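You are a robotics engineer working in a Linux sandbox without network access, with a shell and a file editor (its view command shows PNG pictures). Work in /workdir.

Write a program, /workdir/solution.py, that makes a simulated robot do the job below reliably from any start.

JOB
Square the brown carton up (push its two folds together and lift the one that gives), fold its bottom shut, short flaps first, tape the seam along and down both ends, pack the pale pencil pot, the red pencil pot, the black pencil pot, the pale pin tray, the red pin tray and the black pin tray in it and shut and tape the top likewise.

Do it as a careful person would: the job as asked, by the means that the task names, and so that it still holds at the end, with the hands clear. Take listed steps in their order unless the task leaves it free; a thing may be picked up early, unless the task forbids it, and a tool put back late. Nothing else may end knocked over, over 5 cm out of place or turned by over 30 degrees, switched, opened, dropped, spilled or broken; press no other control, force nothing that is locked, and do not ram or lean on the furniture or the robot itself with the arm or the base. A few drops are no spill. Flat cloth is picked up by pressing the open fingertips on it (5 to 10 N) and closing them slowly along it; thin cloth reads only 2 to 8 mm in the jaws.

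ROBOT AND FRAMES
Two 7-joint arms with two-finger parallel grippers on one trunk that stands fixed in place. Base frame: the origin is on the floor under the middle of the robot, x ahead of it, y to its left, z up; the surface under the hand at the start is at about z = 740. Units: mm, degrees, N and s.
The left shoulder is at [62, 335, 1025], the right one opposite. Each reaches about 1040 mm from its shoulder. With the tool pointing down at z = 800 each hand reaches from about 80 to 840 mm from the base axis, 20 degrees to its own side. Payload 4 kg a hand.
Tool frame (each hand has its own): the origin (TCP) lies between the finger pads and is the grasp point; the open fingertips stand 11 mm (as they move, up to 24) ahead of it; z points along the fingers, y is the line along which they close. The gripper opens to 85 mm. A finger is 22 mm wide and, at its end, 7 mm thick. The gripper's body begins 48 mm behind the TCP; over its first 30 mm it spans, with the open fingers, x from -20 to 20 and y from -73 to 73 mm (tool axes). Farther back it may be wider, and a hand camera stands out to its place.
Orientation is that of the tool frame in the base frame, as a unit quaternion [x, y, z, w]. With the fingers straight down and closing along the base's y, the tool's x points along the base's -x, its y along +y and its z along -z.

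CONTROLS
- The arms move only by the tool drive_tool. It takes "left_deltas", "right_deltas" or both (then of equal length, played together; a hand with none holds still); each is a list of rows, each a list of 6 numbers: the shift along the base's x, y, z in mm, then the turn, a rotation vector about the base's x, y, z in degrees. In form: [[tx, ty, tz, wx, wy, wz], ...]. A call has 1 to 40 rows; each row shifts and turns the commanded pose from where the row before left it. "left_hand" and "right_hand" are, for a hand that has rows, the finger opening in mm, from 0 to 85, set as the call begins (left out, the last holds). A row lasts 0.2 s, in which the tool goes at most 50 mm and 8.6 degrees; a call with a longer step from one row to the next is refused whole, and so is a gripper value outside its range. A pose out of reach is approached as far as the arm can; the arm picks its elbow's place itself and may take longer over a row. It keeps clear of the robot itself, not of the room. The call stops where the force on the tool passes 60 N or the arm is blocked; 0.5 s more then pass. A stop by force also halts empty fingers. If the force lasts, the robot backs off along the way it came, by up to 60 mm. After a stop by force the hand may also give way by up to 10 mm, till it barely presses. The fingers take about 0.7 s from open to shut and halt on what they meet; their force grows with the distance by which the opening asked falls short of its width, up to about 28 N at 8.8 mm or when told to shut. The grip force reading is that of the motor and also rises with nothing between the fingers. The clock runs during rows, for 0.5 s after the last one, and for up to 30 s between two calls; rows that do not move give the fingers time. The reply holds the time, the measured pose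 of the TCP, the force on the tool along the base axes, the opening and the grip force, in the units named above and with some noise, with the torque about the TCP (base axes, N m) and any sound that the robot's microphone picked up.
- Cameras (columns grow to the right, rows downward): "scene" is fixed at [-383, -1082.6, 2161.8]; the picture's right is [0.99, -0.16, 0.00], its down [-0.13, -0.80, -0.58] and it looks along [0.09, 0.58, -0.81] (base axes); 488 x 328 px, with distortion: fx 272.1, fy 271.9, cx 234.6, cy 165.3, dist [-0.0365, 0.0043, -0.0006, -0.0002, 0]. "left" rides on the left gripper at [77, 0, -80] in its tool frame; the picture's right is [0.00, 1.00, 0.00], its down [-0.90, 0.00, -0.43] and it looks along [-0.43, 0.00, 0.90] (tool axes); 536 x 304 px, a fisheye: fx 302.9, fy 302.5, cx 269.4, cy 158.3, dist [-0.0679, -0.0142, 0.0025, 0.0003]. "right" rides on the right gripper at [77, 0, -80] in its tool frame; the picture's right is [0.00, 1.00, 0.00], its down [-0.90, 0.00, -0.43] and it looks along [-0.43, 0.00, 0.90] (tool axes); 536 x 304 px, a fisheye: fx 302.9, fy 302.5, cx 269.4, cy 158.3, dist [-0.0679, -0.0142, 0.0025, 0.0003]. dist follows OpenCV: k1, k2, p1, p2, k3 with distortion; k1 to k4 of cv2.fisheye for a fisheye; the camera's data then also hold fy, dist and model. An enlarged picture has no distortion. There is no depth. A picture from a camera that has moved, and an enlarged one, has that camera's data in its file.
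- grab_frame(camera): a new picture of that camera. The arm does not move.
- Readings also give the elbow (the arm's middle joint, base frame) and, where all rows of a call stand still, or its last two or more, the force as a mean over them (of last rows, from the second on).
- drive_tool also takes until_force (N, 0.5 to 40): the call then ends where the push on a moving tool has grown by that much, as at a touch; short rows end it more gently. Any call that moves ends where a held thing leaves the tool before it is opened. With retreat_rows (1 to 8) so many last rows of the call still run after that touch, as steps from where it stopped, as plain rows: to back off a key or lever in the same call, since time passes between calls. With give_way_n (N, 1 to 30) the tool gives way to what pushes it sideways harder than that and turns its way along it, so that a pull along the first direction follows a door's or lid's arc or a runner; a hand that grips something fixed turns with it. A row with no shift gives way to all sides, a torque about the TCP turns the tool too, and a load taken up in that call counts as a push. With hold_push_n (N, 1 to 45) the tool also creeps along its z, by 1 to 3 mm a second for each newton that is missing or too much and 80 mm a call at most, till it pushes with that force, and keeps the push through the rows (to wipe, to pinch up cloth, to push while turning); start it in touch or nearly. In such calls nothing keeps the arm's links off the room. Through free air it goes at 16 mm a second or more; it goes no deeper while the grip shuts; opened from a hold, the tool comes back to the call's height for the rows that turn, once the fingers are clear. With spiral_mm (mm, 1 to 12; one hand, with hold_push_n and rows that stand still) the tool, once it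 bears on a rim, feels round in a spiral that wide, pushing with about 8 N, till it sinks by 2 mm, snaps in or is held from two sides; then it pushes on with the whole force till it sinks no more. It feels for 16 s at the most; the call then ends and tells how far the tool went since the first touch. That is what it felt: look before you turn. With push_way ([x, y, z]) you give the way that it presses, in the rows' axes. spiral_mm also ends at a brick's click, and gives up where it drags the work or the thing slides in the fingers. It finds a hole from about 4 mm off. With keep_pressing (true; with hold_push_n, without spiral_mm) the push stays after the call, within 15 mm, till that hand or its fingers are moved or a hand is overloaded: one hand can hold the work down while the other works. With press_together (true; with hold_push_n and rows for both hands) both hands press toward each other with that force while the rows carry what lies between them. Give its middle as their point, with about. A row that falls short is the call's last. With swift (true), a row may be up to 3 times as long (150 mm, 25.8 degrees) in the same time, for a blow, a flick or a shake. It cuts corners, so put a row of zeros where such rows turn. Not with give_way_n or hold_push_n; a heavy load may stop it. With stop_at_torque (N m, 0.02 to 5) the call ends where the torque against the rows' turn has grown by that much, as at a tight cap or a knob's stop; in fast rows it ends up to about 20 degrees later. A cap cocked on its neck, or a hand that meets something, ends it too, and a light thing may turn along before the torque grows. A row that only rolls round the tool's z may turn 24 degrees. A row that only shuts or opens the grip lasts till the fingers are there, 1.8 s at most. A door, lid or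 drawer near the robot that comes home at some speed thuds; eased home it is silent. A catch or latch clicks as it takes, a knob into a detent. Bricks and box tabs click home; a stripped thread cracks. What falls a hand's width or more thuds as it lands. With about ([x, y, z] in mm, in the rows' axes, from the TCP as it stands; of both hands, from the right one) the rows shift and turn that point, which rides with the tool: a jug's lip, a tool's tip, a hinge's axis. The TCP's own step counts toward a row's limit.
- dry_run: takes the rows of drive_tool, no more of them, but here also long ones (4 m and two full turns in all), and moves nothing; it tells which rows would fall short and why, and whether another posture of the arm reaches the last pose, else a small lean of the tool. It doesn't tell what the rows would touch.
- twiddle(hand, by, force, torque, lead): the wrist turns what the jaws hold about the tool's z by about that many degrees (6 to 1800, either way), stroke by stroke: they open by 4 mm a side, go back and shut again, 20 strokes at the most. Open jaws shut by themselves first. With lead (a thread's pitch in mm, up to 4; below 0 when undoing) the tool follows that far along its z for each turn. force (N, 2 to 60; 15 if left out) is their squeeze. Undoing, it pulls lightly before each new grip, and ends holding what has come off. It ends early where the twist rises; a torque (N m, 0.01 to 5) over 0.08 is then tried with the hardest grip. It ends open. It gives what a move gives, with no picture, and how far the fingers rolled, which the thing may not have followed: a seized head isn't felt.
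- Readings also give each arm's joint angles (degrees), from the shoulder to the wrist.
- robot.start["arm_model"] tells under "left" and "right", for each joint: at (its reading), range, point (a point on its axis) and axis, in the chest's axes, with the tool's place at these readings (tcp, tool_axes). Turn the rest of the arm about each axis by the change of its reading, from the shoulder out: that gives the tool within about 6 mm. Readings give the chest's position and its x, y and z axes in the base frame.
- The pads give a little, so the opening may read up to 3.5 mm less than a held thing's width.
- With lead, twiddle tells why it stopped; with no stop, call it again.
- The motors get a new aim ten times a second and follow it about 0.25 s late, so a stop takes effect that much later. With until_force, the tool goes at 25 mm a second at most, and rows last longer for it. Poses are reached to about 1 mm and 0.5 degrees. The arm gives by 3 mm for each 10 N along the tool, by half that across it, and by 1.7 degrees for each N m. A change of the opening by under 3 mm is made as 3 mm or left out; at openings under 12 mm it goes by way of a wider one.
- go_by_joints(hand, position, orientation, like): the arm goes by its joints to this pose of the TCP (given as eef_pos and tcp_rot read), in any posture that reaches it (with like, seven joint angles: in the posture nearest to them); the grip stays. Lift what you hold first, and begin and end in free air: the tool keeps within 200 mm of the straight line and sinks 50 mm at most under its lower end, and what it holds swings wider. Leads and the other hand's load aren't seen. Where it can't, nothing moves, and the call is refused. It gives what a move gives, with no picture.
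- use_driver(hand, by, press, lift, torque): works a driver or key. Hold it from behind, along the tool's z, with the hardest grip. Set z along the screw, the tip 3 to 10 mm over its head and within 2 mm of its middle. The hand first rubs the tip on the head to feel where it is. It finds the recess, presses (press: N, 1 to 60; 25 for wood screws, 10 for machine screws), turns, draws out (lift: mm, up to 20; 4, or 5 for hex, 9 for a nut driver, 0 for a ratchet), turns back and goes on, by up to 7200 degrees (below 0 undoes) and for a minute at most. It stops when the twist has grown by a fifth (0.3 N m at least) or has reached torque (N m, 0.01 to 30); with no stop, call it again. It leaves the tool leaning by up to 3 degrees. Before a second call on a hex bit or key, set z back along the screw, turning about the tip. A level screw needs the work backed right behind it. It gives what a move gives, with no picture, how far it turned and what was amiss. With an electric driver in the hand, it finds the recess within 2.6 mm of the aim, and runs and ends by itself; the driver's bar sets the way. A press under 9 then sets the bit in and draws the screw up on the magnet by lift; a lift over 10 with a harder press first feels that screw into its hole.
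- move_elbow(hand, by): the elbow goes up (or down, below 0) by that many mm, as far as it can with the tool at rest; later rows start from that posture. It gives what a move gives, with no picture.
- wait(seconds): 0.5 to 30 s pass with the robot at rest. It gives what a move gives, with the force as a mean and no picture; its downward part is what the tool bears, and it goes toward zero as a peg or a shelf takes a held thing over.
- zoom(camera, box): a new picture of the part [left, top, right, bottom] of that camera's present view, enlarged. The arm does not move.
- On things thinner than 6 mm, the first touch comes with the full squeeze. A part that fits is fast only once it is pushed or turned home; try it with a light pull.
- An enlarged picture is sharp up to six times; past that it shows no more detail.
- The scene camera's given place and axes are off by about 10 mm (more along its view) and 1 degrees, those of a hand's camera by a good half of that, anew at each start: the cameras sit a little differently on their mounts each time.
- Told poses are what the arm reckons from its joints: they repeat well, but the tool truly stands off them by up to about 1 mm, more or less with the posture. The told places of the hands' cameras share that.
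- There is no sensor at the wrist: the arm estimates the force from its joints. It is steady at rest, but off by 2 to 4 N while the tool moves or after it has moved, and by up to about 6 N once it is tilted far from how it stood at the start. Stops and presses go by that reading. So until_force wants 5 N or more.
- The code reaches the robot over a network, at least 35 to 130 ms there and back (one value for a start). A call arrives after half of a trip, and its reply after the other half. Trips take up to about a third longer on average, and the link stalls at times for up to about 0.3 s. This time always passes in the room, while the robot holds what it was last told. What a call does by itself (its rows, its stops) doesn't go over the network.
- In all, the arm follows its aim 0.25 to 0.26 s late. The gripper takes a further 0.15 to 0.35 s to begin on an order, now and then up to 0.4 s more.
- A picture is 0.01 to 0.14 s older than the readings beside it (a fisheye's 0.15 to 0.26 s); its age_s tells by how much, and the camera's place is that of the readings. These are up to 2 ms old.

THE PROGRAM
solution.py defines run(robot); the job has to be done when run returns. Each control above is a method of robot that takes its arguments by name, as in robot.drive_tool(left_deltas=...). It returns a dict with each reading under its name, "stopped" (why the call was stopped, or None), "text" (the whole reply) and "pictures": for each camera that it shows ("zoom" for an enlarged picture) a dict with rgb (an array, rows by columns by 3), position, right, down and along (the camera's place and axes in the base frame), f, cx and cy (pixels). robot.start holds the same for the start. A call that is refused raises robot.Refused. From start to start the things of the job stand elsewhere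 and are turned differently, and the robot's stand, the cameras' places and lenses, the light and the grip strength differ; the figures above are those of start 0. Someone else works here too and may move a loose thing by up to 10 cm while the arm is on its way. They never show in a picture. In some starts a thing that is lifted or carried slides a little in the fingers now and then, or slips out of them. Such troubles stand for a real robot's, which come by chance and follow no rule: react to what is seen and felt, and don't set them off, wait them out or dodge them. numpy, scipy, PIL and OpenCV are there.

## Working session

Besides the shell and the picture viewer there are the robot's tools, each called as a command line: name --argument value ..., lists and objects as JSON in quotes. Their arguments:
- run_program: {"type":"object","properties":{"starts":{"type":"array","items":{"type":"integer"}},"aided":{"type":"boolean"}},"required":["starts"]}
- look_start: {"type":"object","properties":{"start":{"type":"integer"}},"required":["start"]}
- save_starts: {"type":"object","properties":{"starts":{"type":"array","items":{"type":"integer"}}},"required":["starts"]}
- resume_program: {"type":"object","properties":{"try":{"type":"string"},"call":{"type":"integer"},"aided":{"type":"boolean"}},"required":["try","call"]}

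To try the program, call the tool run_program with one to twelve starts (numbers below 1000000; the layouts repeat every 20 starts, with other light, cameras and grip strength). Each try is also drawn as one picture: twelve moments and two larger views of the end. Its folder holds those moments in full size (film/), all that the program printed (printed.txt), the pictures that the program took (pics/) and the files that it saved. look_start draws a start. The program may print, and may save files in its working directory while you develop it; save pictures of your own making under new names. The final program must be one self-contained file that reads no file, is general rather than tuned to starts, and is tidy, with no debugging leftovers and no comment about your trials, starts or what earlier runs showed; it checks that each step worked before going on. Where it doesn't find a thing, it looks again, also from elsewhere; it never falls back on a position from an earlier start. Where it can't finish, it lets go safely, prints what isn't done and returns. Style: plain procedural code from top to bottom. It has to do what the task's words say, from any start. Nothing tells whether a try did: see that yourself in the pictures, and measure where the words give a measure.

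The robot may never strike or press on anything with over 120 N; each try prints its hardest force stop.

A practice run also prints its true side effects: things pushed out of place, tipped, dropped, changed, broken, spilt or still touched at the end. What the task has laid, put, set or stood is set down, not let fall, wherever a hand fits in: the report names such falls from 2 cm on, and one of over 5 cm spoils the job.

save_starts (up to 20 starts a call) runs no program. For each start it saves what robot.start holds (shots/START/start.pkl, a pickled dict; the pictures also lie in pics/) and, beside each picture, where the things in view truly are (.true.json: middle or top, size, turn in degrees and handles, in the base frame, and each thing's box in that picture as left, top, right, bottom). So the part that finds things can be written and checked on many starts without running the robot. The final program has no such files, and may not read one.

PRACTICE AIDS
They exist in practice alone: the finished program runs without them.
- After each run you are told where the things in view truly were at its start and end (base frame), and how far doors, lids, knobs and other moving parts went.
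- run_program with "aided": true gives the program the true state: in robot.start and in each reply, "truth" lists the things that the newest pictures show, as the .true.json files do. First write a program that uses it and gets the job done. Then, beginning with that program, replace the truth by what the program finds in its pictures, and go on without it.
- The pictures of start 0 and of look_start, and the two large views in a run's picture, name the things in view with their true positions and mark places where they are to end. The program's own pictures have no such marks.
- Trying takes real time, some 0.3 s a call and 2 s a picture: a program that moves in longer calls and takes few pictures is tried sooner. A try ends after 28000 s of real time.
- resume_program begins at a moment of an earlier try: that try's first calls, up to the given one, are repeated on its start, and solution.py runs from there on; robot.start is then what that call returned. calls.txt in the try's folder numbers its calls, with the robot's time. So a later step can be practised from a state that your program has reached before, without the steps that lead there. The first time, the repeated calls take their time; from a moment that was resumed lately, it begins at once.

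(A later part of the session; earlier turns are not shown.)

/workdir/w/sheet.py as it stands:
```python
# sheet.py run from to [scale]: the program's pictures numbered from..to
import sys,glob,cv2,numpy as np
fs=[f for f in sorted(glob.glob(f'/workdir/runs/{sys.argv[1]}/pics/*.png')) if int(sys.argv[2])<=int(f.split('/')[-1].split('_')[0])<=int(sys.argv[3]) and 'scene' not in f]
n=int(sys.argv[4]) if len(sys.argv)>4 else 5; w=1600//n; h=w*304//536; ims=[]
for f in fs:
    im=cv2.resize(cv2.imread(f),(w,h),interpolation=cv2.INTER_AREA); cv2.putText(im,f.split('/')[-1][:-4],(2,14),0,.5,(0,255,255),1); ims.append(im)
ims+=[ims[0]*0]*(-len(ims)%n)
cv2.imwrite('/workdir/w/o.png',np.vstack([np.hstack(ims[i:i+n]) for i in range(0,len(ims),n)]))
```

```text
truly, at the end (base frame, mm): brown carton middle [443.0, -361.0, 790.0], turned -90.0 degrees; peen hammer middle [328.0, 662.0, 788.0], turned -90.0 degrees; brown carton right top flap middle [361.0, -433.0, 834.0], turned to 90.0 degrees (shut 90.0, open 0.0); brown carton right wall middle [362.0, -474.0, 790.0], turned to 89.0 degrees (shut 90.0, open 0.0); red tape gun middle [473.0, -534.0, 769.0], turned 18.0 degrees; label feeder middle [599.0, 670.0, 777.0], turned -90.0 degrees; brown carton back top flap middle [320.0, -364.0, 838.0], turned to 90.1 degrees (shut 90.0, open 0.0); brown carton front top flap middle [402.0, -361.0, 838.0], turned to 90.3 degrees (shut 90.0, open 0.0)
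truly, parts that move: brown carton front top flap turns from 90 (shut) to 0 (open) degrees: 0 at the start, -40 to 90.3 on the way, 90.3 at the end; brown carton back top flap turns from 90 (shut) to 0 (open) degrees: 0 at the start, -35.7 to 90.4 on the way, 90.1 at the end; brown carton left top flap turns from 90 (shut) to 0 (open) degrees: 0 at the start, -0.1 to 93.6 on the way, 90 at the end; brown carton back wall turns from 90 (shut) to 0 (open) degrees: 178 at the start, 46.2 to 178 on the way, 91 at the end; brown carton left wall turns from 90 (shut) to 0 (open) degrees: 2 at the start, 2 to 133.8 on the way, 89 at the end; brown carton left bottom flap turns from 90 (shut) to 0 (open) degrees: 0 at the start, 0 to 93.7 on the way, 89.7 at the end; brown carton front bottom flap turns from 90 (shut) to 0 (open) degrees: 0 at the start, 0 to 90.4 on the way, 90 at the end; brown carton back bottom flap turns from 90 (shut) to 0 (open) degrees: 0 at the start, -3.6 to 90.3 on the way, 90 at the end
Trouble while trying to pack the black pencil pot: the black pencil pot is no longer under the hand
Trouble while trying to pack the black pencil pot: the left hand did not get where it should

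start 158: the program ran to its end; ended at 1228 s after 440 calls; force stops 0; side effects: none; picture: runs/102_start158/film.png
truly, at the start (base frame, mm): brown carton middle [448.0, -280.0, 742.0], turned -71.0 degrees; pale pencil pot middle [447.0, 100.0, 775.0], turned -102.0 degrees; brown carton inside top [408.0, -294.0, 823.0], turned -71.0 degrees; red pencil pot middle [367.0, -93.0, 775.0], turned 169.0 degrees; black pencil pot middle [351.0, 47.0, 775.0], turned 20.0 degrees; pale pin tray middle [590.0, 93.0, 757.0], turned 57.0 degrees; red pin tray middle [460.0, -11.0, 757.0], turned 166.0 degrees; black pin tray middle [627.0, -114.0, 757.0], turned -147.0 degrees; brown carton left wall middle [438.0, -251.0, 748.0], turned to 2.0 degrees (shut 90.0, open 0.0); brown carton left top flap middle [518.0, -223.0, 748.0], turned to 0.0 degrees (shut 90.0, open 0.0); brown carton left bottom flap middle [358.0, -279.0, 748.0], turned to 0.0 degrees (shut 90.0, open 0.0); brown carton front top flap middle [532.0, -250.0, 742.0], turned to 0.0 degrees (shut 90.0, open 0.0); brown carton front bottom flap middle [364.0, -309.0, 742.0], turned to 0.0 degrees (shut 90.0, open 0.0); brown carton back wall middle [501.0, -430.0, 751.0], turned to 178.0 degrees (shut 90.0, open 0.0); brown carton back top flap middle [584.0, -401.0, 751.0], turned to 0.0 degrees (shut 90.0, open 0.0); brown carton back bottom flap middle [417.0, -460.0, 751.0], turned to 0.0 degrees (shut 90.0, open 0.0)
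truly, at the end (base frame, mm): brown carton middle [572.0, -322.0, 790.0], turned -79.0 degrees; peen hammer middle [378.0, 562.0, 788.0], turned -90.0 degrees; paper label middle [596.0, 570.0, 816.0], turned -90.0 degrees; brown carton right top flap middle [505.0, -408.0, 834.0], turned to 90.0 degrees (shut 90.0, open 0.0); brown carton right wall middle [512.0, -448.0, 790.0], turned to 89.7 degrees (shut 90.0, open 0.0); red tape gun middle [618.0, -676.0, 769.0], turned -17.0 degrees
truly, parts that move: brown carton left wall turns from 90 (shut) to 0 (open) degrees: 2 at the start, 2 to 134.3 on the way, 89.7 at the end; brown carton left top flap turns from 90 (shut) to 0 (open) degrees: 0 at the start, 0 to 93.8 on the way, 89.9 at the end; brown carton left bottom flap turns from 90 (shut) to 0 (open) degrees: 0 at the start, 0 to 94.2 on the way, 89.7 at the end; brown carton front top flap turns from 90 (shut) to 0 (open) degrees: 0 at the start, -34.5 to 90.3 on the way, 90.2 at the end; brown carton front bottom flap turns from 90 (shut) to 0 (open) degrees: 0 at the start, 0 to 90.5 on the way, 90 at the end; brown carton back wall turns from 90 (shut) to 0 (open) degrees: 178 at the start, 45.7 to 178 on the way, 90.3 at the end; brown carton back top flap turns from 90 (shut) to 0 (open) degrees: 0 at the start, -40.8 to 90.5 on the way, 90.2 at the end; brown carton back bottom flap turns from 90 (shut) to 0 (open) degrees: 0 at the start, -3.7 to 90.3 on the way, 90 at the end
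```

```bash
cd /workdir && cat w/chk.py && python3 w/chk.py runs/102_start142 runs/102_start143 runs/102_start144 runs/102_start145 runs/102_start148 runs/102_start150 && cp w/o.png w/o1.png && python3 w/chk.py runs/102_start151 runs/102_start157 runs/102_start158 runs/102_start139 runs/102_start137 && cp w/o.png w/o2.png
```

```text
# chk.py runs... : bottom tape, contents, top tape from the program's own pictures
import sys,glob,json,cv2,numpy as np
rows=[]
for run in sys.argv[1:]:
    fs=[f for f in sorted(glob.glob(f'/workdir/runs/{run}/pics/*.png'),key=lambda f:int(f.split('/')[-1].split('_')[0])) if 'scene' not in f]
    P=[np.array(json.load(open(f[:-4]+'.json'))['position']) for f in fs]; N=[int(f.split('/')[-1].split('_')[0]) for f in fs]
    pairs=[(i,np.linalg.norm(P[i]-P[i+1]),P[i][2]) for i in range(len(fs)-1) if N[i+1]-N[i]==1 and 'left' in fs[i] and 'right' in fs[i+1]]
    tape=[i for i,d,z in pairs if abs(d-600)<6 and abs(z-1150)<6]
    looks=[i for i,d,z in pairs if abs(d-420)<6 and abs(z-1200)<6 and i<tape[-1]]
    def red(i):
        im=cv2.imread(fs[i]).astype(float)[80:220,200:340]; return ((im[...,2]>2.0*im[...,1])&(im[...,2]>25)).sum()*(np.median(im.mean(2))<0.62*np.median(cv2.imread(fs[i]).mean(2)))
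    full=[i for i in looks if red(i)+red(i+1)>150][-1]
    bottom=[i for i in tape if i<full][-1]
    row=[cv2.imread(fs[j])[45:255,138:398] for i in (bottom,full,tape[-1]) for j in (i,i+1)]
    row=np.hstack(row).copy(); cv2.putText(row,run[-3:]+' %d'%len(tape),(2,14),0,.5,(0,255,255),1); rows.append(row)
cv2.imwrite('/workdir/w/o.png',np.vstack(rows))Traceback (most recent call last):
  File "/workdir/w/chk.py", line 12, in <module>
    full=[i for i in looks if red(i)+red(i+1)>150][-1]
         ~~~~~~~~~~~~~~~~~~~~~~~~~~~~~~~~~~~~~~~~~^^^^
IndexError: list index out of range
```

View /workdir/w/o1.png

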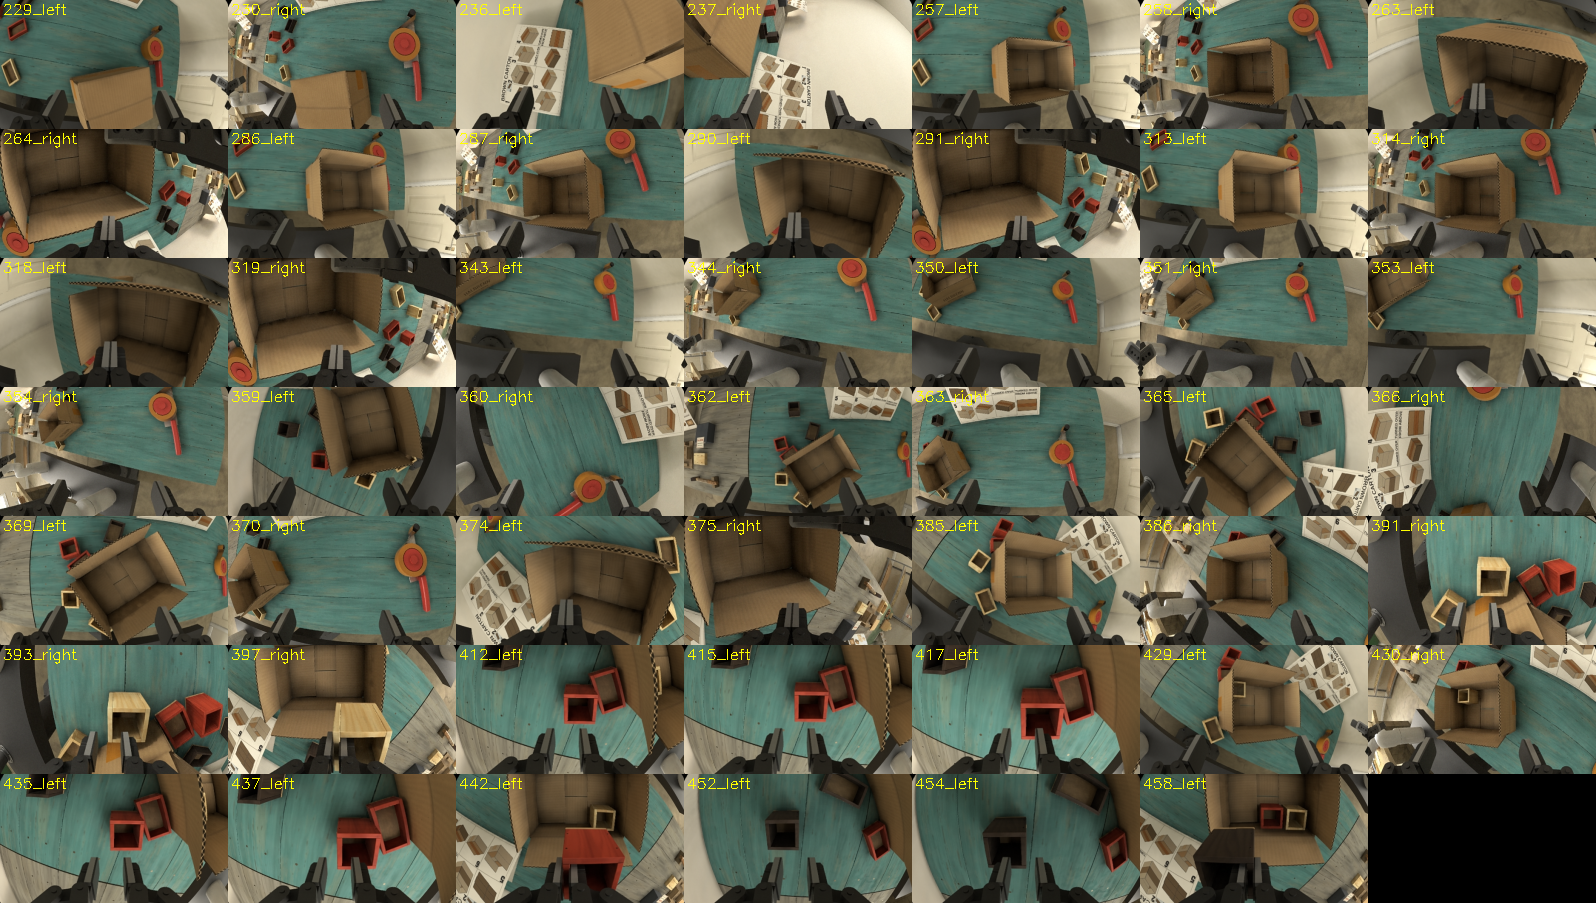

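View /workdir/w/o2.png

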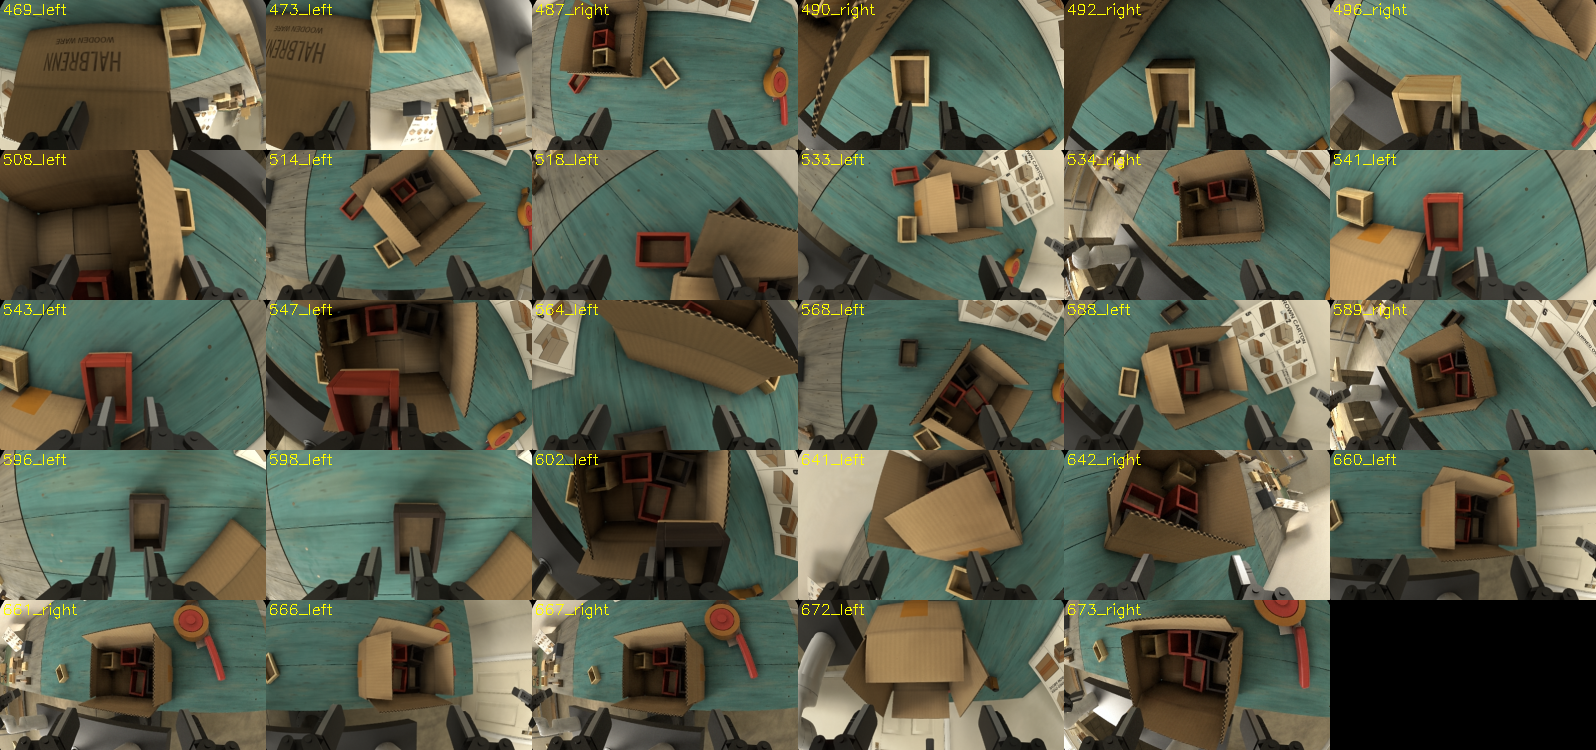

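```bash
cd /workdir && rm -f w/o1.png w/o2.png; python3 w/chk.py 102_start142 102_start143 102_start144 102_start145 102_start148 102_start150 && cp w/o.png w/c1.png; python3 w/chk.py 102_start151 102_start157 102_start158 102_start139 102_start137 && cp w/o.png w/c2.png; ls -la w/c1.png w/c2.png; cat runs/102_start140/printed.txt; ls runs/102_start140/pics | tr '\n' ' '
```

```text
-rw-r--r-- 1 agent agent 2792620 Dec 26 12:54 w/c1.png
-rw-r--r-- 1 agent agent 2238610 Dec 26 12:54 w/c2.png
Trouble while trying to pack the black pencil pot: the black pencil pot has slipped out of the fingers
Trouble while trying to pack the black pencil pot: something is in the way of the fingers
Trouble while trying to pack the black pencil pot: something is in the way of the fingers
Trouble while trying to pack the black pencil pot: something is in the way of the fingers
Trouble while trying to pack the black pencil pot: something is in the way of the fingers
Trouble while trying to pack the black pencil pot: something is in the way of the fingers
Trouble while trying to pack the black pencil pot: something is in the way of the fingers
Trouble while trying to pack the black pencil pot: something is in the way of the fingers
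Trouble while trying to pack the black pencil pot: something is in the way of the fingers
Not done: pack the black pencil pot; pack the pale pin tray; pack the red pin tray; pack the black pin tray; fold its top shut; tape its top; put the tape gun back
000_left.json 000_left.png 000_right.json 000_right.png 000_scene.json 000_scene.png 006_left.json 006_left.png 007_right.json 007_right.png 010_left.json 010_left.png 011_right.json 011_right.png 013_left.json 013_left.png 014_right.json 014_right.png 017_left.json 017_left.png 018_right.json 018_right.png 022_right.json 022_right.png 025_right.json 025_right.png 033_right.json 033_right.png 037_left.json 037_left.png 038_right.json 038_right.png 040_left.json 040_left.png 041_right.json 041_right.png 056_left.json 056_left.png 057_right.json 057_right.png 065_left.json 065_left.png 066_right.json 066_right.png 088_left.json 088_left.png 089_right.json 089_right.png 095_left.json 095_left.png 096_right.json 096_right.png 102_left.json 102_left.png 103_right.json 103_right.png 120_left.json 120_left.png 121_right.json 121_right.png 126_right.json 126_right.png 128_right.json 128_right.png 134_right.json 134_right.png 137_left.json 137_left.png 154_right.json 154_right.png 174_right.json 174_right.png 178_right.json 178_right.png 185_left.json 185_left.png 186_right.json 186_right.png 193_left.json 193_left.png 194_right.json 194_right.png 214_left.json 214_left.png 215_right.json 215_right.png 220_left.json 220_left.png 221_right.json 221_right.png 239_left.json 239_left.png 240_right.json 240_right.png 246_left.json 246_left.png 247_right.json 247_right.png 257_left.json 257_left.png 258_right.json 258_right.png 265_right.json 265_right.png 267_right.json 267_right.png 271_right.json 271_right.png 281_right.json 281_right.png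 285_right.json 285_right.png 287_right.json 287_right.png 291_right.json 291_right.png 299_right.json 299_right.png 303_right.json 303_right.png 305_right.json 305_right.png 324_left.json 324_left.png 325_right.json 325_right.png 332_right.json 332_right.png 334_right.json 334_right.png 338_right.json 338_right.png 355_left.json 355_left.png 356_right.json 356_right.png 363_right.json 363_right.png 379_left.json 379_left.png 380_right.json 380_right.png 387_right.json 387_right.png 403_left.json 403_left.png 404_right.json 404_right.png 411_right.json 411_right.png 427_left.json 427_left.png 428_right.json 428_right.png 435_right.json 435_right.png 451_left.json 451_left.png 452_right.json 452_right.png 459_right.json 459_right.png 475_left.json 475_left.png 476_right.json 476_right.png 483_right.json 483_right.png 499_left.json 499_left.png 500_right.json 500_right.png 506_right.json 506_right.png 
```

View /workdir/w/c1.png

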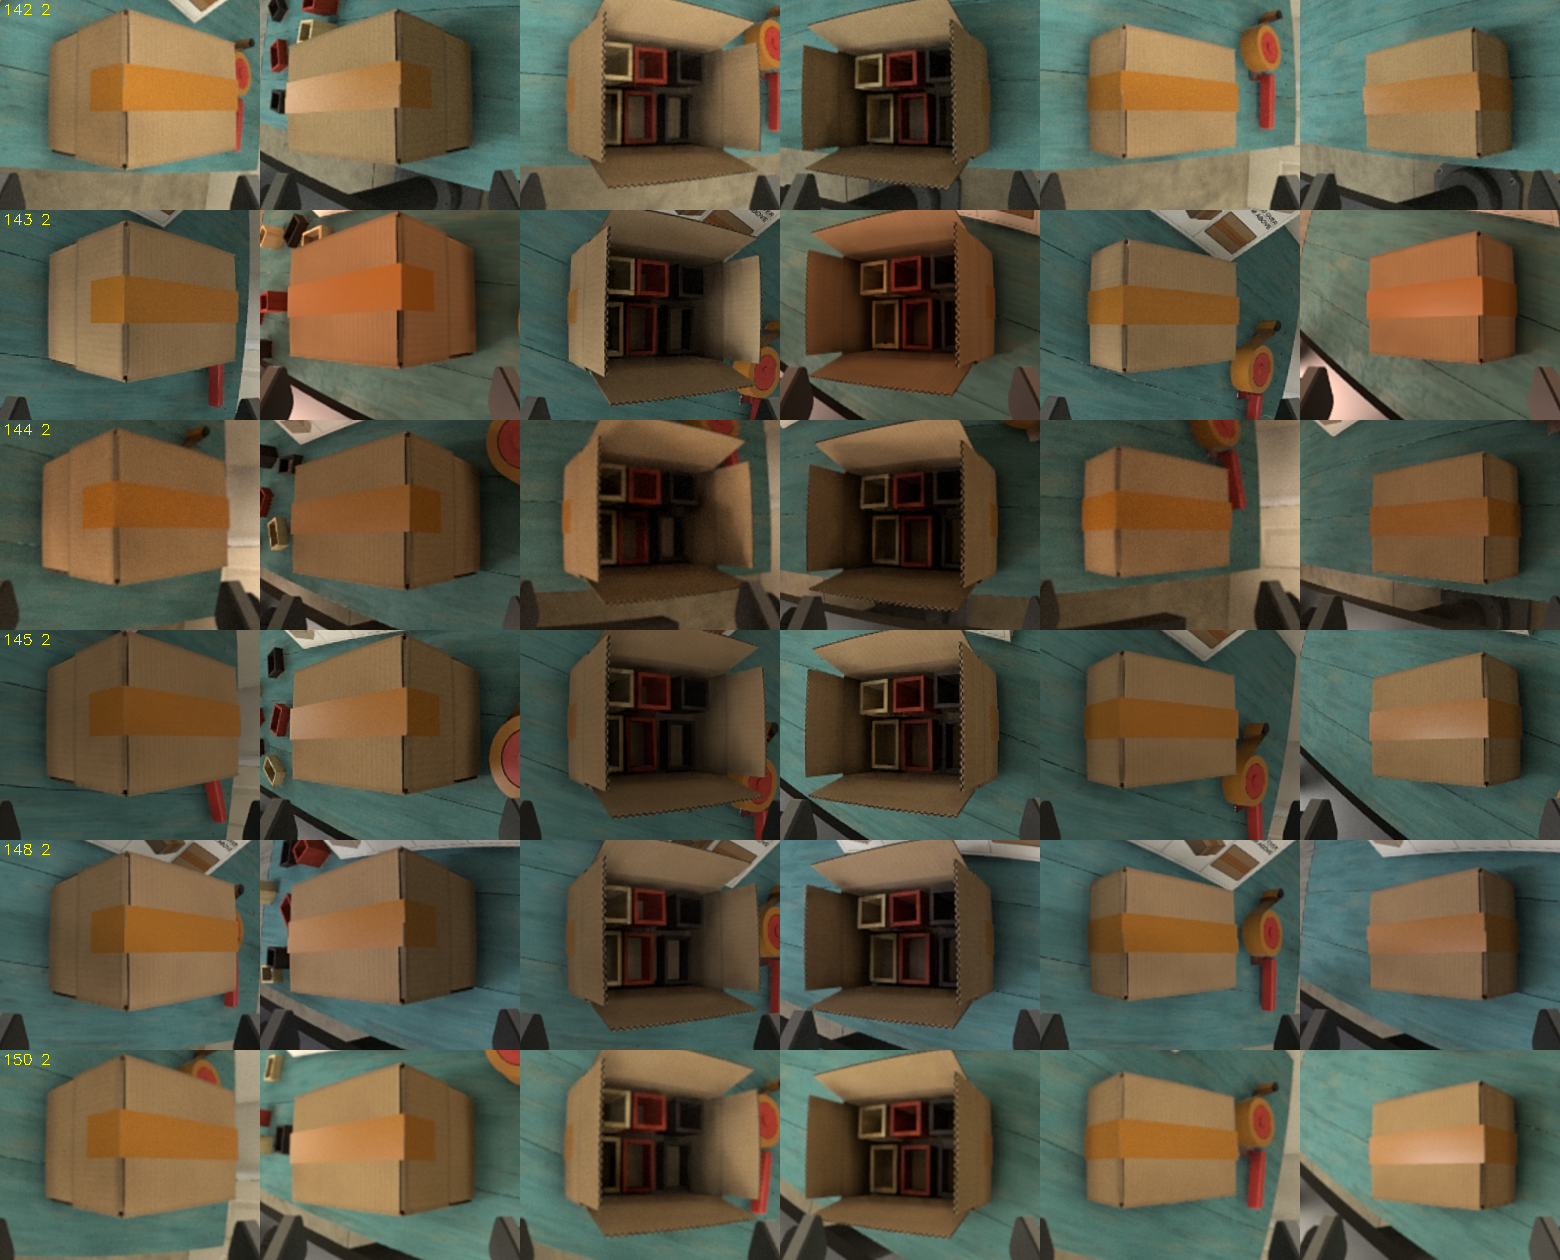

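View /workdir/w/c2.png

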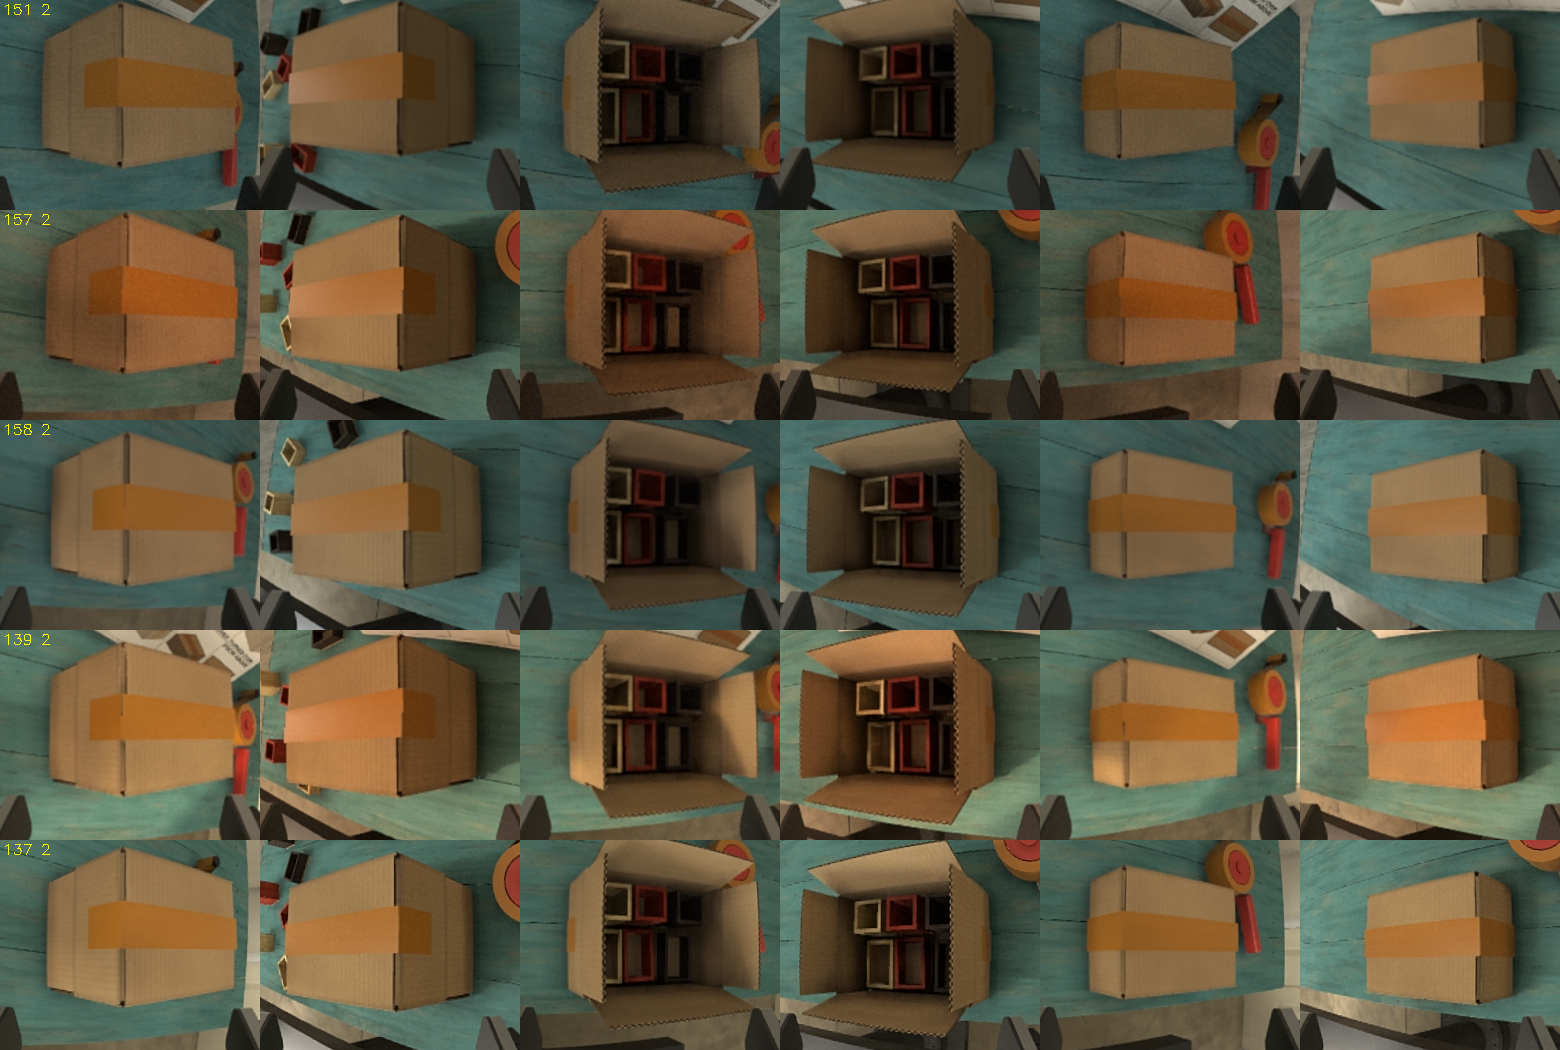

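```bash
cd /workdir && python3 w/sheet.py 102_start140 295 440 5 && cp w/o.png w/c3.png; grep -n "^def " s/e_job.py s/d_plan.py | head -120; sed -n 295,380p runs/102_start140/calls.txt | cut -c1-170
```

```text
s/e_job.py:5:def shoot(hand):
s/e_job.py:10:def shoot_from(views):
s/e_job.py:20:def shoot_whole_table():
s/e_job.py:30:def survey():
s/e_job.py:52:def views_of(name, place, offsets):
s/e_job.py:62:def glance(name, hands, tolerance=12):
s/e_job.py:72:def check_still(name, hands):
s/e_job.py:82:def look_for(guesses, offset=(210, -30, 400)):
s/e_job.py:114:def look_at(name):
s/e_job.py:120:def come_near(name, plan, gap, **how):
s/e_job.py:138:def take(name, hand, width, grip=None):
s/e_job.py:150:def grip_gun(slant, onward=[]):
s/e_job.py:164:def release_gun(place):
s/e_job.py:170:def find_gun():
s/e_job.py:178:def slide_gun(goal):
s/e_job.py:191:def bring_gun(goal):
s/e_job.py:200:def lay_gun_flat():
s/e_job.py:213:def pull_gun_clear():
s/e_job.py:222:def turn_gun_over():
s/e_job.py:234:def recover_gun():
s/e_job.py:251:def park_gun():
s/e_job.py:256:def check_grip():
s/e_job.py:276:def carry_gun(path):
s/e_job.py:283:def put_gun_down(place):
s/e_job.py:295:def drag_flat_carton(goal):
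s/e_job.py:312:def square_up():
s/e_job.py:341:def attitudes(place):
s/e_job.py:347:def squeeze():
s/e_job.py:352:def carry(goal_name, goal):
s/e_job.py:380:def stand_bottom_up():
s/e_job.py:385:def stand_upright():
s/e_job.py:394:def push_left(name):
s/e_job.py:405:def bring_back(name):
s/e_job.py:419:def with_flaps(name, *angles):
s/e_job.py:423:def look_at_flaps(name, *expected):
s/e_job.py:431:def fold_flaps(name):
s/e_job.py:483:def spread_long_flaps():
s/e_job.py:504:def tape_is_on(name):
s/e_job.py:514:def lay_tape(name):
s/e_job.py:587:def tape_seam(name):
s/e_job.py:599:def lower(hand, put, leeway):
s/e_job.py:613:def seen_under(hand):
s/e_job.py:621:def shift_item(name):
s/e_job.py:665:def tip_item(name):
s/e_job.py:687:def pack(name):
s/e_job.py:700:def let_go():
s/e_job.py:706:def put_back():
s/e_job.py:717:def withdraw():
s/e_job.py:743:def look_for_lost():
s/e_job.py:759:def look_again():
s/e_job.py:767:def attempt(what, step):
s/e_job.py:782:def begin(robot):
s/e_job.py:805:def run(robot):
s/d_plan.py:5:def holding_at(point, rotation, offset):
s/d_plan.py:10:def touching(point, normal, rotation, gap=0, finger=0):
s/d_plan.py:17:def view_pose(eye, target, picture_down):
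s/d_plan.py:23:def squaring_pose(hand, place, angle, apart=0):
s/d_plan.py:39:def dragging_pose(place, away, height):
s/d_plan.py:45:def carrying_height(name, place, goal_name, goal):
s/d_plan.py:53:def carrying_path(hand, name, place, goal_name, goal, style):
s/d_plan.py:72:def pushing_path(name, place):
s/d_plan.py:80:def top_of(name):
s/d_plan.py:86:def flap_face(top, out, short, angle, reach):
s/d_plan.py:92:def gun_grip(slant):
s/d_plan.py:97:def on_lying_gun(place, grip):
s/d_plan.py:105:def on_taping_gun(roller, u, pitch, grip):
s/d_plan.py:112:def rolling_pose(point, normal, u, pitch, grip, force):
s/d_plan.py:119:def roller_on_wall(top, u, grip, end, height, force, stand_off=0):
s/d_plan.py:124:def roller_on_top(top, u, grip, along, pitch, force, stand_off=0):
s/d_plan.py:128:def taping_path(name, place):
s/d_plan.py:137:def steadying_poses(name, place):
s/d_plan.py:146:def overturning_path(place, roll):
s/d_plan.py:156:def laying_path(place):
s/d_plan.py:168:def pulling_path(place, shift, swerve):
s/d_plan.py:178:def tipping_path(name, goal, leans, flip, quarter):
s/d_plan.py:191:def width_of(name, quarter):
s/d_plan.py:196:def tipped(place, leans):
s/d_plan.py:203:def item_grip(name):
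s/d_plan.py:214:def item_path(name, quarter, goal=None):
s/d_plan.py:237:def skin(solids):
s/d_plan.py:249:def hand_skin(poses, gap):
s/d_plan.py:254:def obstacles(places):
s/d_plan.py:259:def clearance(points, planes):
s/d_plan.py:263:def crowding(points, planes, room):
s/d_plan.py:269:def stretch(hand, poses):
s/d_plan.py:275:def overhang(points, axis=None):
s/d_plan.py:280:def cheapest(options, preference, *costs):
s/d_plan.py:289:def between(first, second, count=5):
s/d_plan.py:293:def apart(first, second):
s/d_plan.py:297:def sliding(name, goal):
s/d_plan.py:304:def handy_place(in_the_way=lambda place: 0):
s/d_plan.py:329:def parking_place():
s/d_plan.py:336:def home_place():
s/d_plan.py:348:def way_with_gun(path):
s/d_plan.py:365:def gun_hindrance(place):
s/d_plan.py:373:def pulling_choice():
s/d_plan.py:388:def squared_place(flat):
s/d_plan.py:393:def squaring_place():
s/d_plan.py:413:def carrying_style(hand, name, place, goal_name, goal, planes):
s/d_plan.py:422:def carton_at(x, y, yaw, upper=(0, 0, 0, 0), lower=(0, 0, 0, 0)):
s/d_plan.py:426:def resting_place(goal):
s/d_plan.py:431:def taping_reach(place):
s/d_plan.py:440:def work_place(name, goal_name):
s/d_plan.py:470:def open_place(name, room):
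s/d_plan.py:481:def tipping_choice(name):
s/d_plan.py:504:def packing_choice(name):
s/d_plan.py:522:def hemmed_in(name):
295 823.0 s drive_tool
296 823.0 s grab_frame
297 824.3 s drive_tool
298 825.9 s drive_tool
299 827.4 s drive_tool
300 828.5 s drive_tool
301 830.9 s drive_tool
302 831.7 s drive_tool
303 832.8 s go_by_joints
304 833.9 s drive_tool
305 834.7 s drive_tool
306 846.2 s go_by_joints
307 847.3 s drive_tool
308 848.1 s drive_tool
309 850.4 s go_by_joints
310 855.4 s drive_tool
311 856.3 s drive_tool
312 856.4 s grab_frame
313 856.5 s grab_frame
314 859.2 s drive_tool
315 864.4 s drive_tool
316 865.1 s drive_tool
317 877.5 s go_by_joints
318 879.1 s drive_tool
319 879.2 s grab_frame
320 880.5 s drive_tool
321 882.2 s drive_tool
322 883.7 s drive_tool
323 884.9 s drive_tool
324 887.2 s drive_tool
325 888.0 s drive_tool
326 889.1 s go_by_joints
327 890.3 s drive_tool
328 891.0 s drive_tool
329 902.6 s go_by_joints
330 903.7 s drive_tool
331 904.5 s drive_tool
332 906.8 s go_by_joints
333 911.8 s drive_tool
334 912.7 s drive_tool
335 912.8 s grab_frame
336 912.8 s grab_frame
337 916.1 s drive_tool
338 921.1 s drive_tool
339 921.9 s drive_tool
340 934.2 s go_by_joints
341 935.8 s drive_tool
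342 935.9 s grab_frame
343 937.1 s drive_tool
344 938.7 s drive_tool
345 940.2 s drive_tool
346 941.4 s drive_tool
347 943.8 s drive_tool
348 944.5 s drive_tool
349 945.6 s go_by_joints
350 946.8 s drive_tool
351 947.5 s drive_tool
352 959.0 s go_by_joints
353 960.2 s drive_tool
354 960.9 s drive_tool
355 963.3 s go_by_joints
356 968.2 s drive_tool
357 969.2 s drive_tool
358 969.2 s grab_frame
359 969.3 s grab_frame
360 972.4 s drive_tool
361 977.4 s drive_tool
362 978.2 s drive_tool
363 990.5 s go_by_joints
364 992.1 s drive_tool
365 992.1 s grab_frame
366 993.4 s drive_tool
367 995.0 s drive_tool
368 996.5 s drive_tool
369 997.7 s drive_tool
370 1000.1 s drive_tool
371 1000.8 s drive_tool
372 1002.0 s go_by_joints
373 1003.1 s drive_tool
374 1003.9 s drive_tool
375 1015.3 s go_by_joints
376 1016.5 s drive_tool
377 1017.2 s drive_tool
378 1019.6 s go_by_joints
379 1024.6 s drive_tool
380 1025.5 s drive_tool
```

View /workdir/w/c3.png

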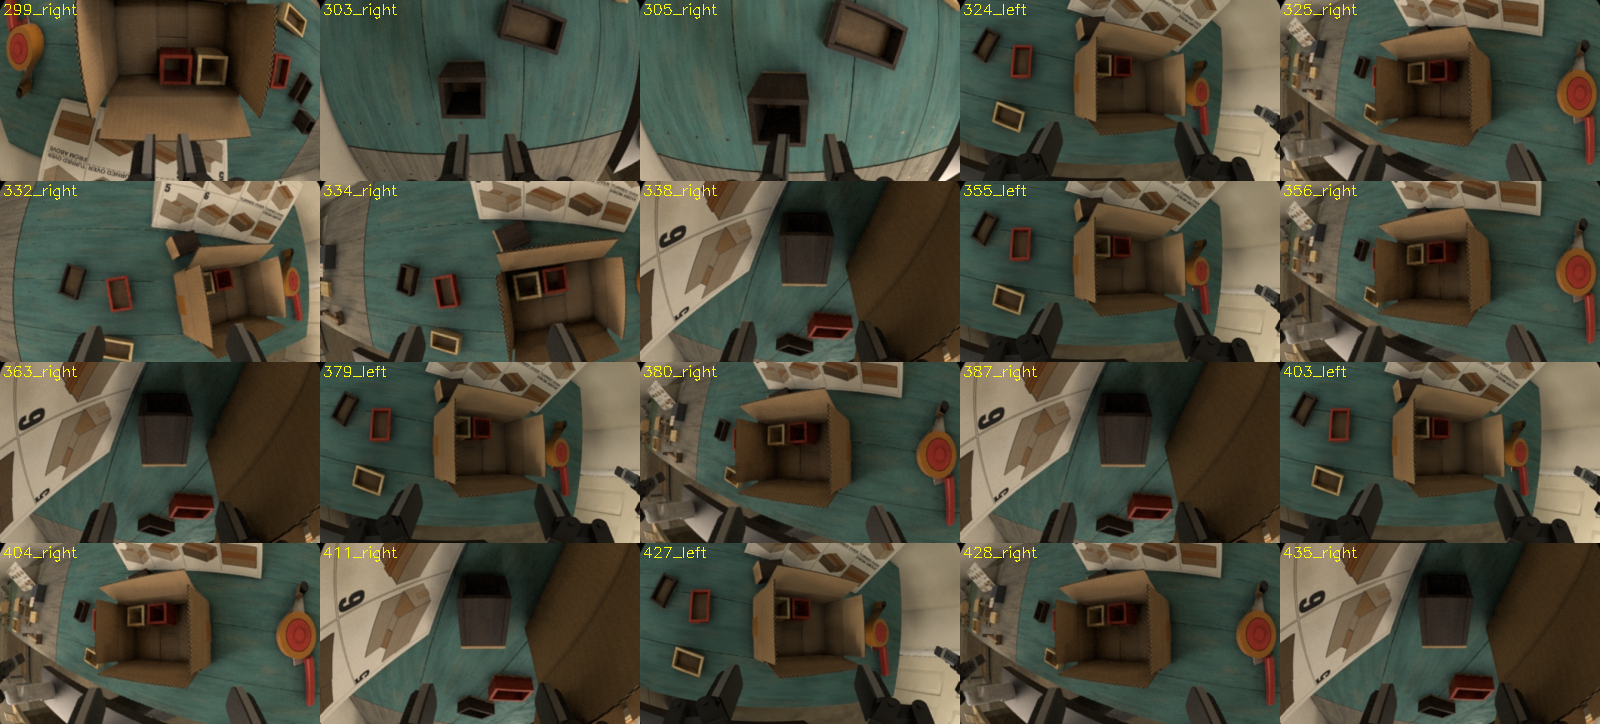

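```bash
cd /workdir && sed -n 118,149p s/e_job.py && sed -n 392,418p s/e_job.py && sed -n 597,830p s/e_job.py
```

```text
def come_near(name, plan, gap, **how):
    """Bring the hands to the start of the paths that plan gives, till the thing is seen to be still in place."""
    for _ in range(4):
        expected, paths = now.places[name], plan()
        travel(paths, gap, **how)
        if glance(name, list(paths)):
            return
        if now.places[name] is expected:
            look_at(name)
            if len(now.places[name]) != len(expected):
                raise Failed(f'the {name} has fallen over')
            if apart(now.places[name], expected) < 12:
                return travel(plan(), gap, **how)
    raise Failed(f'the {name} does not stay in one place')


# ---------------------------------------------------------------- the tape gun

def take(name, hand, width, grip=None):
    """Shut the fingers, which should stop at that width."""
    opening = gap_of(hand)
    set_fingers(hand, 0)
    if not width[0] < gap_of(hand) < width[1]:
        set_fingers(hand, round(min(opening, 85)))
        raise Failed(f'the fingers missed the {name}')
    position, rotation = pose_of(hand)
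    now.held, now.holder, now.grip, now.taken_at = name, hand, grip, (position, rotation)
    now.load = [(solid - position) @ rotation for solid in shape(name, now.places[name])]




def push_left(name):
    stand_by('left')
    come_near(name, lambda: {'right': pushing_path(name, now.places[name])}, 85)
    place = now.places[name]
    path = pushing_path(name, place)
    descend({'right': path[1:2]}, 10)
    move({'right': path[2:]}, step=6, give=15)
    now.places[name] = np.r_[place[:2] - 80 * heading(place[2])[0][:2], place[2:]]
    look_at(name)


def bring_back(name):
    """Return the standing carton to its place, if it has been pushed away from there. The nearer that is to the
    robot, the less the arms can make up for. Far to the right, the left hand does not get at the carton."""
    goal = np.r_[now.planned[name][:3], now.places[name][3:]]
    for _ in range(4):
        if apart(now.places[name], goal) < np.clip(goal[0] - 340, 12, 55):
            return
        if now.places[name][1] > RIGHTMOST:
            return carry(name, goal)
        push_left(name)


# ---------------------------------------------------------------- the flaps

# ---------------------------------------------------------------- packing

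def lower(hand, put, leeway):
    """Lower a pot or tray to its pose, or within the leeway of it, feeling round for a way where it catches.
    Returns whether it stands."""
    for count, nudge in enumerate([(0, 0), (0, 0), (-6, 0), (6, 0), (0, -6), (0, 6), *product((-9, 9), (-6, 6))]):
        goal = shifted(put, put[1] @ [*nudge, 0])
        move({hand: [shifted(goal, UP * (now.aim[hand][0][2] - goal[0][2]))]}, step=5, give=10)
        move({hand: [shifted(goal, -4 * UP)]}, step=5, rest=1, touch=6, give=10)
        report('put', None, pose_of(hand)[0][2] - put[0][2], [])
        if pose_of(hand)[0][2] < put[0][2] + (leeway if count else 8):
            return True
        move({hand: [shifted(now.aim[hand], 8 * UP)]}, step=5, give=10)
    return False


def seen_under(hand):
    """Whether the hand sees the carton under it, where it was."""
    expected = now.places[carton()]
    still = glance(carton(), [hand], 16)
    now.places[carton()] = expected
    return still


def shift_item(name):
    """Take a pot or tray by one of its walls and set it down in the carton, or on its way there."""
    choice = []

    def path():
        return item_path(name, *choice[1:])

    def approach():
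        choice[:] = packing_choice(name)[0]
        stand_by(other(choice[0]))
        return {choice[0]: path()}
    come_near(name, approach, 24, height=1020)
    hand, _, goal = choice
    move({hand: [shifted(path()[1], 52 * UP)]}, step=20, rest=1)
    if not glance(name, [hand], 8):
        raise Failed(f'the {name} is no longer under the hand')
    if move({hand: path()[1:2]}, step=5, rest=1, touch=8):
        if name in now.fallen:
            now.places[name] = np.r_[now.places[name], UPSIDE_DOWN]
            return
        raise Failed('something is in the way of the fingers')
    take(name, hand, (2, 9))
    move({hand: path()[2:-1]}, step=30, rest=1)
    if goal is None and not seen_under(hand):
        look_at(carton())
        stand_by(other(hand))
        travel({hand: path()[-2:]}, height=1020)
    above, put = path()[-2:]
    move({hand: [above]})
    if not lower(hand, put, 56 if now.untidy and ITEMS[name] is TRAY else 26):
        now.blocked += [name] * now.untidy
        raise Failed(f'the {name} does not go down into its place')
    now.held, now.places = None, others(name) | ({} if goal is None else {name: goal})
    set_fingers(hand, 15)
    move({hand: [shifted(now.aim[hand], 25 * UP)]}, step=8)
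    move({hand: [above]}, step=25, rest=1)
    expected = now.places[carton()]
    if goal is None and not seen_under(hand):
        look_at(carton())
        if apart(now.places[carton()], expected) > 25:
            now.places[name], now.lost, now.lost_at = np.r_[put[0][:2], expected[2]], name, put[0]
            raise Failed(f'the carton has moved, so the {name} may stand beside it')


def tip_item(name):
    """Take a pot or tray out into the open. If it has fallen over, give it a quarter turn toward standing."""
    hand, goal, leans, flip, quarter = tipping_choice(name)[0]
    width = width_of(name, quarter)
    gap = round(min(85, width + 18))
    stand_by(other(hand))
    come_near(name, lambda: {hand: tipping_path(name, goal, leans, flip, quarter)}, gap, height=1020)
    path = tipping_path(name, goal, leans, flip, quarter)
    descend({hand: path[1:3]})
    take(name, hand, (width - 7, width + 4))
    move({hand: path[3:-1]}, step=25, swing=6)
    move({hand: [shifted(path[-1], -4 * UP)]}, step=5, rest=1, touch=6, give=10)
    now.held, place = None, tipped(goal, leans)
    set_fingers(hand, gap)
    move({hand: path[-2:-1]}, step=15)
    if leans[0] != leans[1]:
        opening = turn(UP, place[2]) @ spin(place[3:]) @ UP
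        place = place[:3] if opening[2] > 0.5 else np.r_[place[:2], np.degrees(np.arctan2(*opening[1::-1])), ON_SIDE]
    now.places[name] = place
    look_at(name)


def pack(name):
    for _ in range(9):
        if name not in now.places:
            return
        if len(now.places[name]) > 3 or hemmed_in(name):
            tip_item(name)
        else:
            shift_item(name)
    raise Failed(f'the {name} does not get into the carton')


# ---------------------------------------------------------------- the job

def let_go():
    """Let go of what is held, which then has to be looked for."""
    now.lost, now.held, now.lost_at = now.held, None, pose_of(now.holder)[0]
    set_fingers(now.holder, round(gap_of(now.holder) + 20))


def put_back():
    """Lower what is held, by feel, where it was taken from."""
    hand, name = now.holder, now.held
    position, rotation = now.taken_at if name in ITEMS else (now.taken_at[0], now.aim[hand][1])
    move({hand: [raised(hand, (position, rotation), 1090)]}, step=25, give=np.inf)
    if name in ITEMS:
        move({hand: [(position + 50 * UP, rotation)]}, step=25, give=np.inf)
    move({hand: [(position - 12 * UP, rotation)]}, step=5, touch=7, give=20)
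    let_go()


def withdraw():
    """After a mishap: give way to whatever presses, set down what is held, and take the hands up and aside."""
    if now.held == 'tape gun' and now.aim['right'][0][2] < GUN_HEIGHT + 10:
        let_go()
    for hand in HANDS:
        push = force_on(hand) * [1, 1, 0]
        if np.linalg.norm(push) > 7:
            move({hand: [shifted(now.aim[hand], 20 * unit(push))]}, step=8, give=np.inf)
    for hand in ('right', 'left'):     # the left hand may be what keeps the carton in its place
        move({hand: [shifted(now.aim[hand], 40 * UP)]}, step=10, give=np.inf)
    for hand in HANDS:
        high = raised(hand, now.aim[hand], 1090)
        clear_of_trunk = shifted(high, [max(0, 330 - high[0][0]), 0, 0])
        move({hand: [high, clear_of_trunk]}, step=25, rest=1, give=np.inf)
        now.aim[hand] = pose_of(hand)
    if now.held:
        stand_by(other(now.holder))
    if now.held == 'tape gun' and now.grip:
        with suppress(Failed):
            put_gun_down(now.gun_parking)
    if now.held:
        put_back()
    for hand in sorted(HANDS, key=lambda hand: SIDE[hand] * now.aim[hand][0][1] > 0):
        stand_by(hand)


def look_for_lost():
    """Find what has been lost. A pot or tray that was lost over the carton and is nowhere else lies in it."""
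    name, place = now.lost, now.places[now.lost]
    now.fallen.add(name)
    back = (place[:2] - now.lost_at[:2]) / 2
    now.places[name] = np.r_[now.lost_at[:2] + back / max(1, np.linalg.norm(back) / 70), place[2]]
    try:
        look_at(name)
    except NotFound:
        if name not in ITEMS or np.linalg.norm(now.lost_at[:2] - now.places[carton()][:2]) > 220:
            raise
        print(f'The {name} is not on the table; it is taken to have fallen into the carton')
        now.places, now.untidy = others(name), True
    now.lost = None


def look_again():
    """Find the carton as it was, or as the step that went wrong may have left it, and what has been lost."""
    look_for([(carton(), now.places[carton()])] + now.outcomes)
    if now.lost:
        look_for_lost()
    recover_gun()


def attempt(what, step):
    """Do a step, over again where it goes wrong. Returns whether it is done."""
    now.outcomes = []
    for count in range(9):
        try:
            if count and step is not survey:
                withdraw()
                look_again()
            step()
            return True
        except Exception as trouble:
            print(f'Trouble while trying to {what}: {trouble}')
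    return False


def begin(robot):
    now.robot, now.last, now.held, now.lost = robot, robot.start, None, None
    now.aim = {hand: pose_of(hand) for hand in HANDS}
    now.mount = {hand: np.zeros(6) for hand in HANDS}
    now.table_tint, now.table_colour, now.planned = {}, {}, {}
    now.fallen, now.blocked, now.untidy = set(), [], False
    read_arms(robot.start)


STEPS = [('find the things', survey),
         ('make room for the carton', park_gun),
         ('square the carton up', square_up),
         ('stand it bottom up', stand_bottom_up),
         ('fold its bottom shut', lambda: fold_flaps('inverted carton')),
         ('tape its bottom', lambda: tape_seam('inverted carton')),
         ('stand it upright', stand_upright),
         ('open its top', spread_long_flaps),
         *[(f'pack the {name}', lambda name=name: pack(name)) for name in ITEMS],
         ('fold its top shut', lambda: fold_flaps('upright carton')),
         ('tape its top', lambda: tape_seam('upright carton')),
         ('put the tape gun back', lambda: bring_gun(home_place()))]


def run(robot):
    begin(robot)
    for done, (what, step) in enumerate(STEPS):
        if not attempt(what, step):
            print('Not done:', '; '.join(what for what, _ in STEPS[done:]))
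            break
    with suppress(Failed, robot.Refused):
        withdraw()
```

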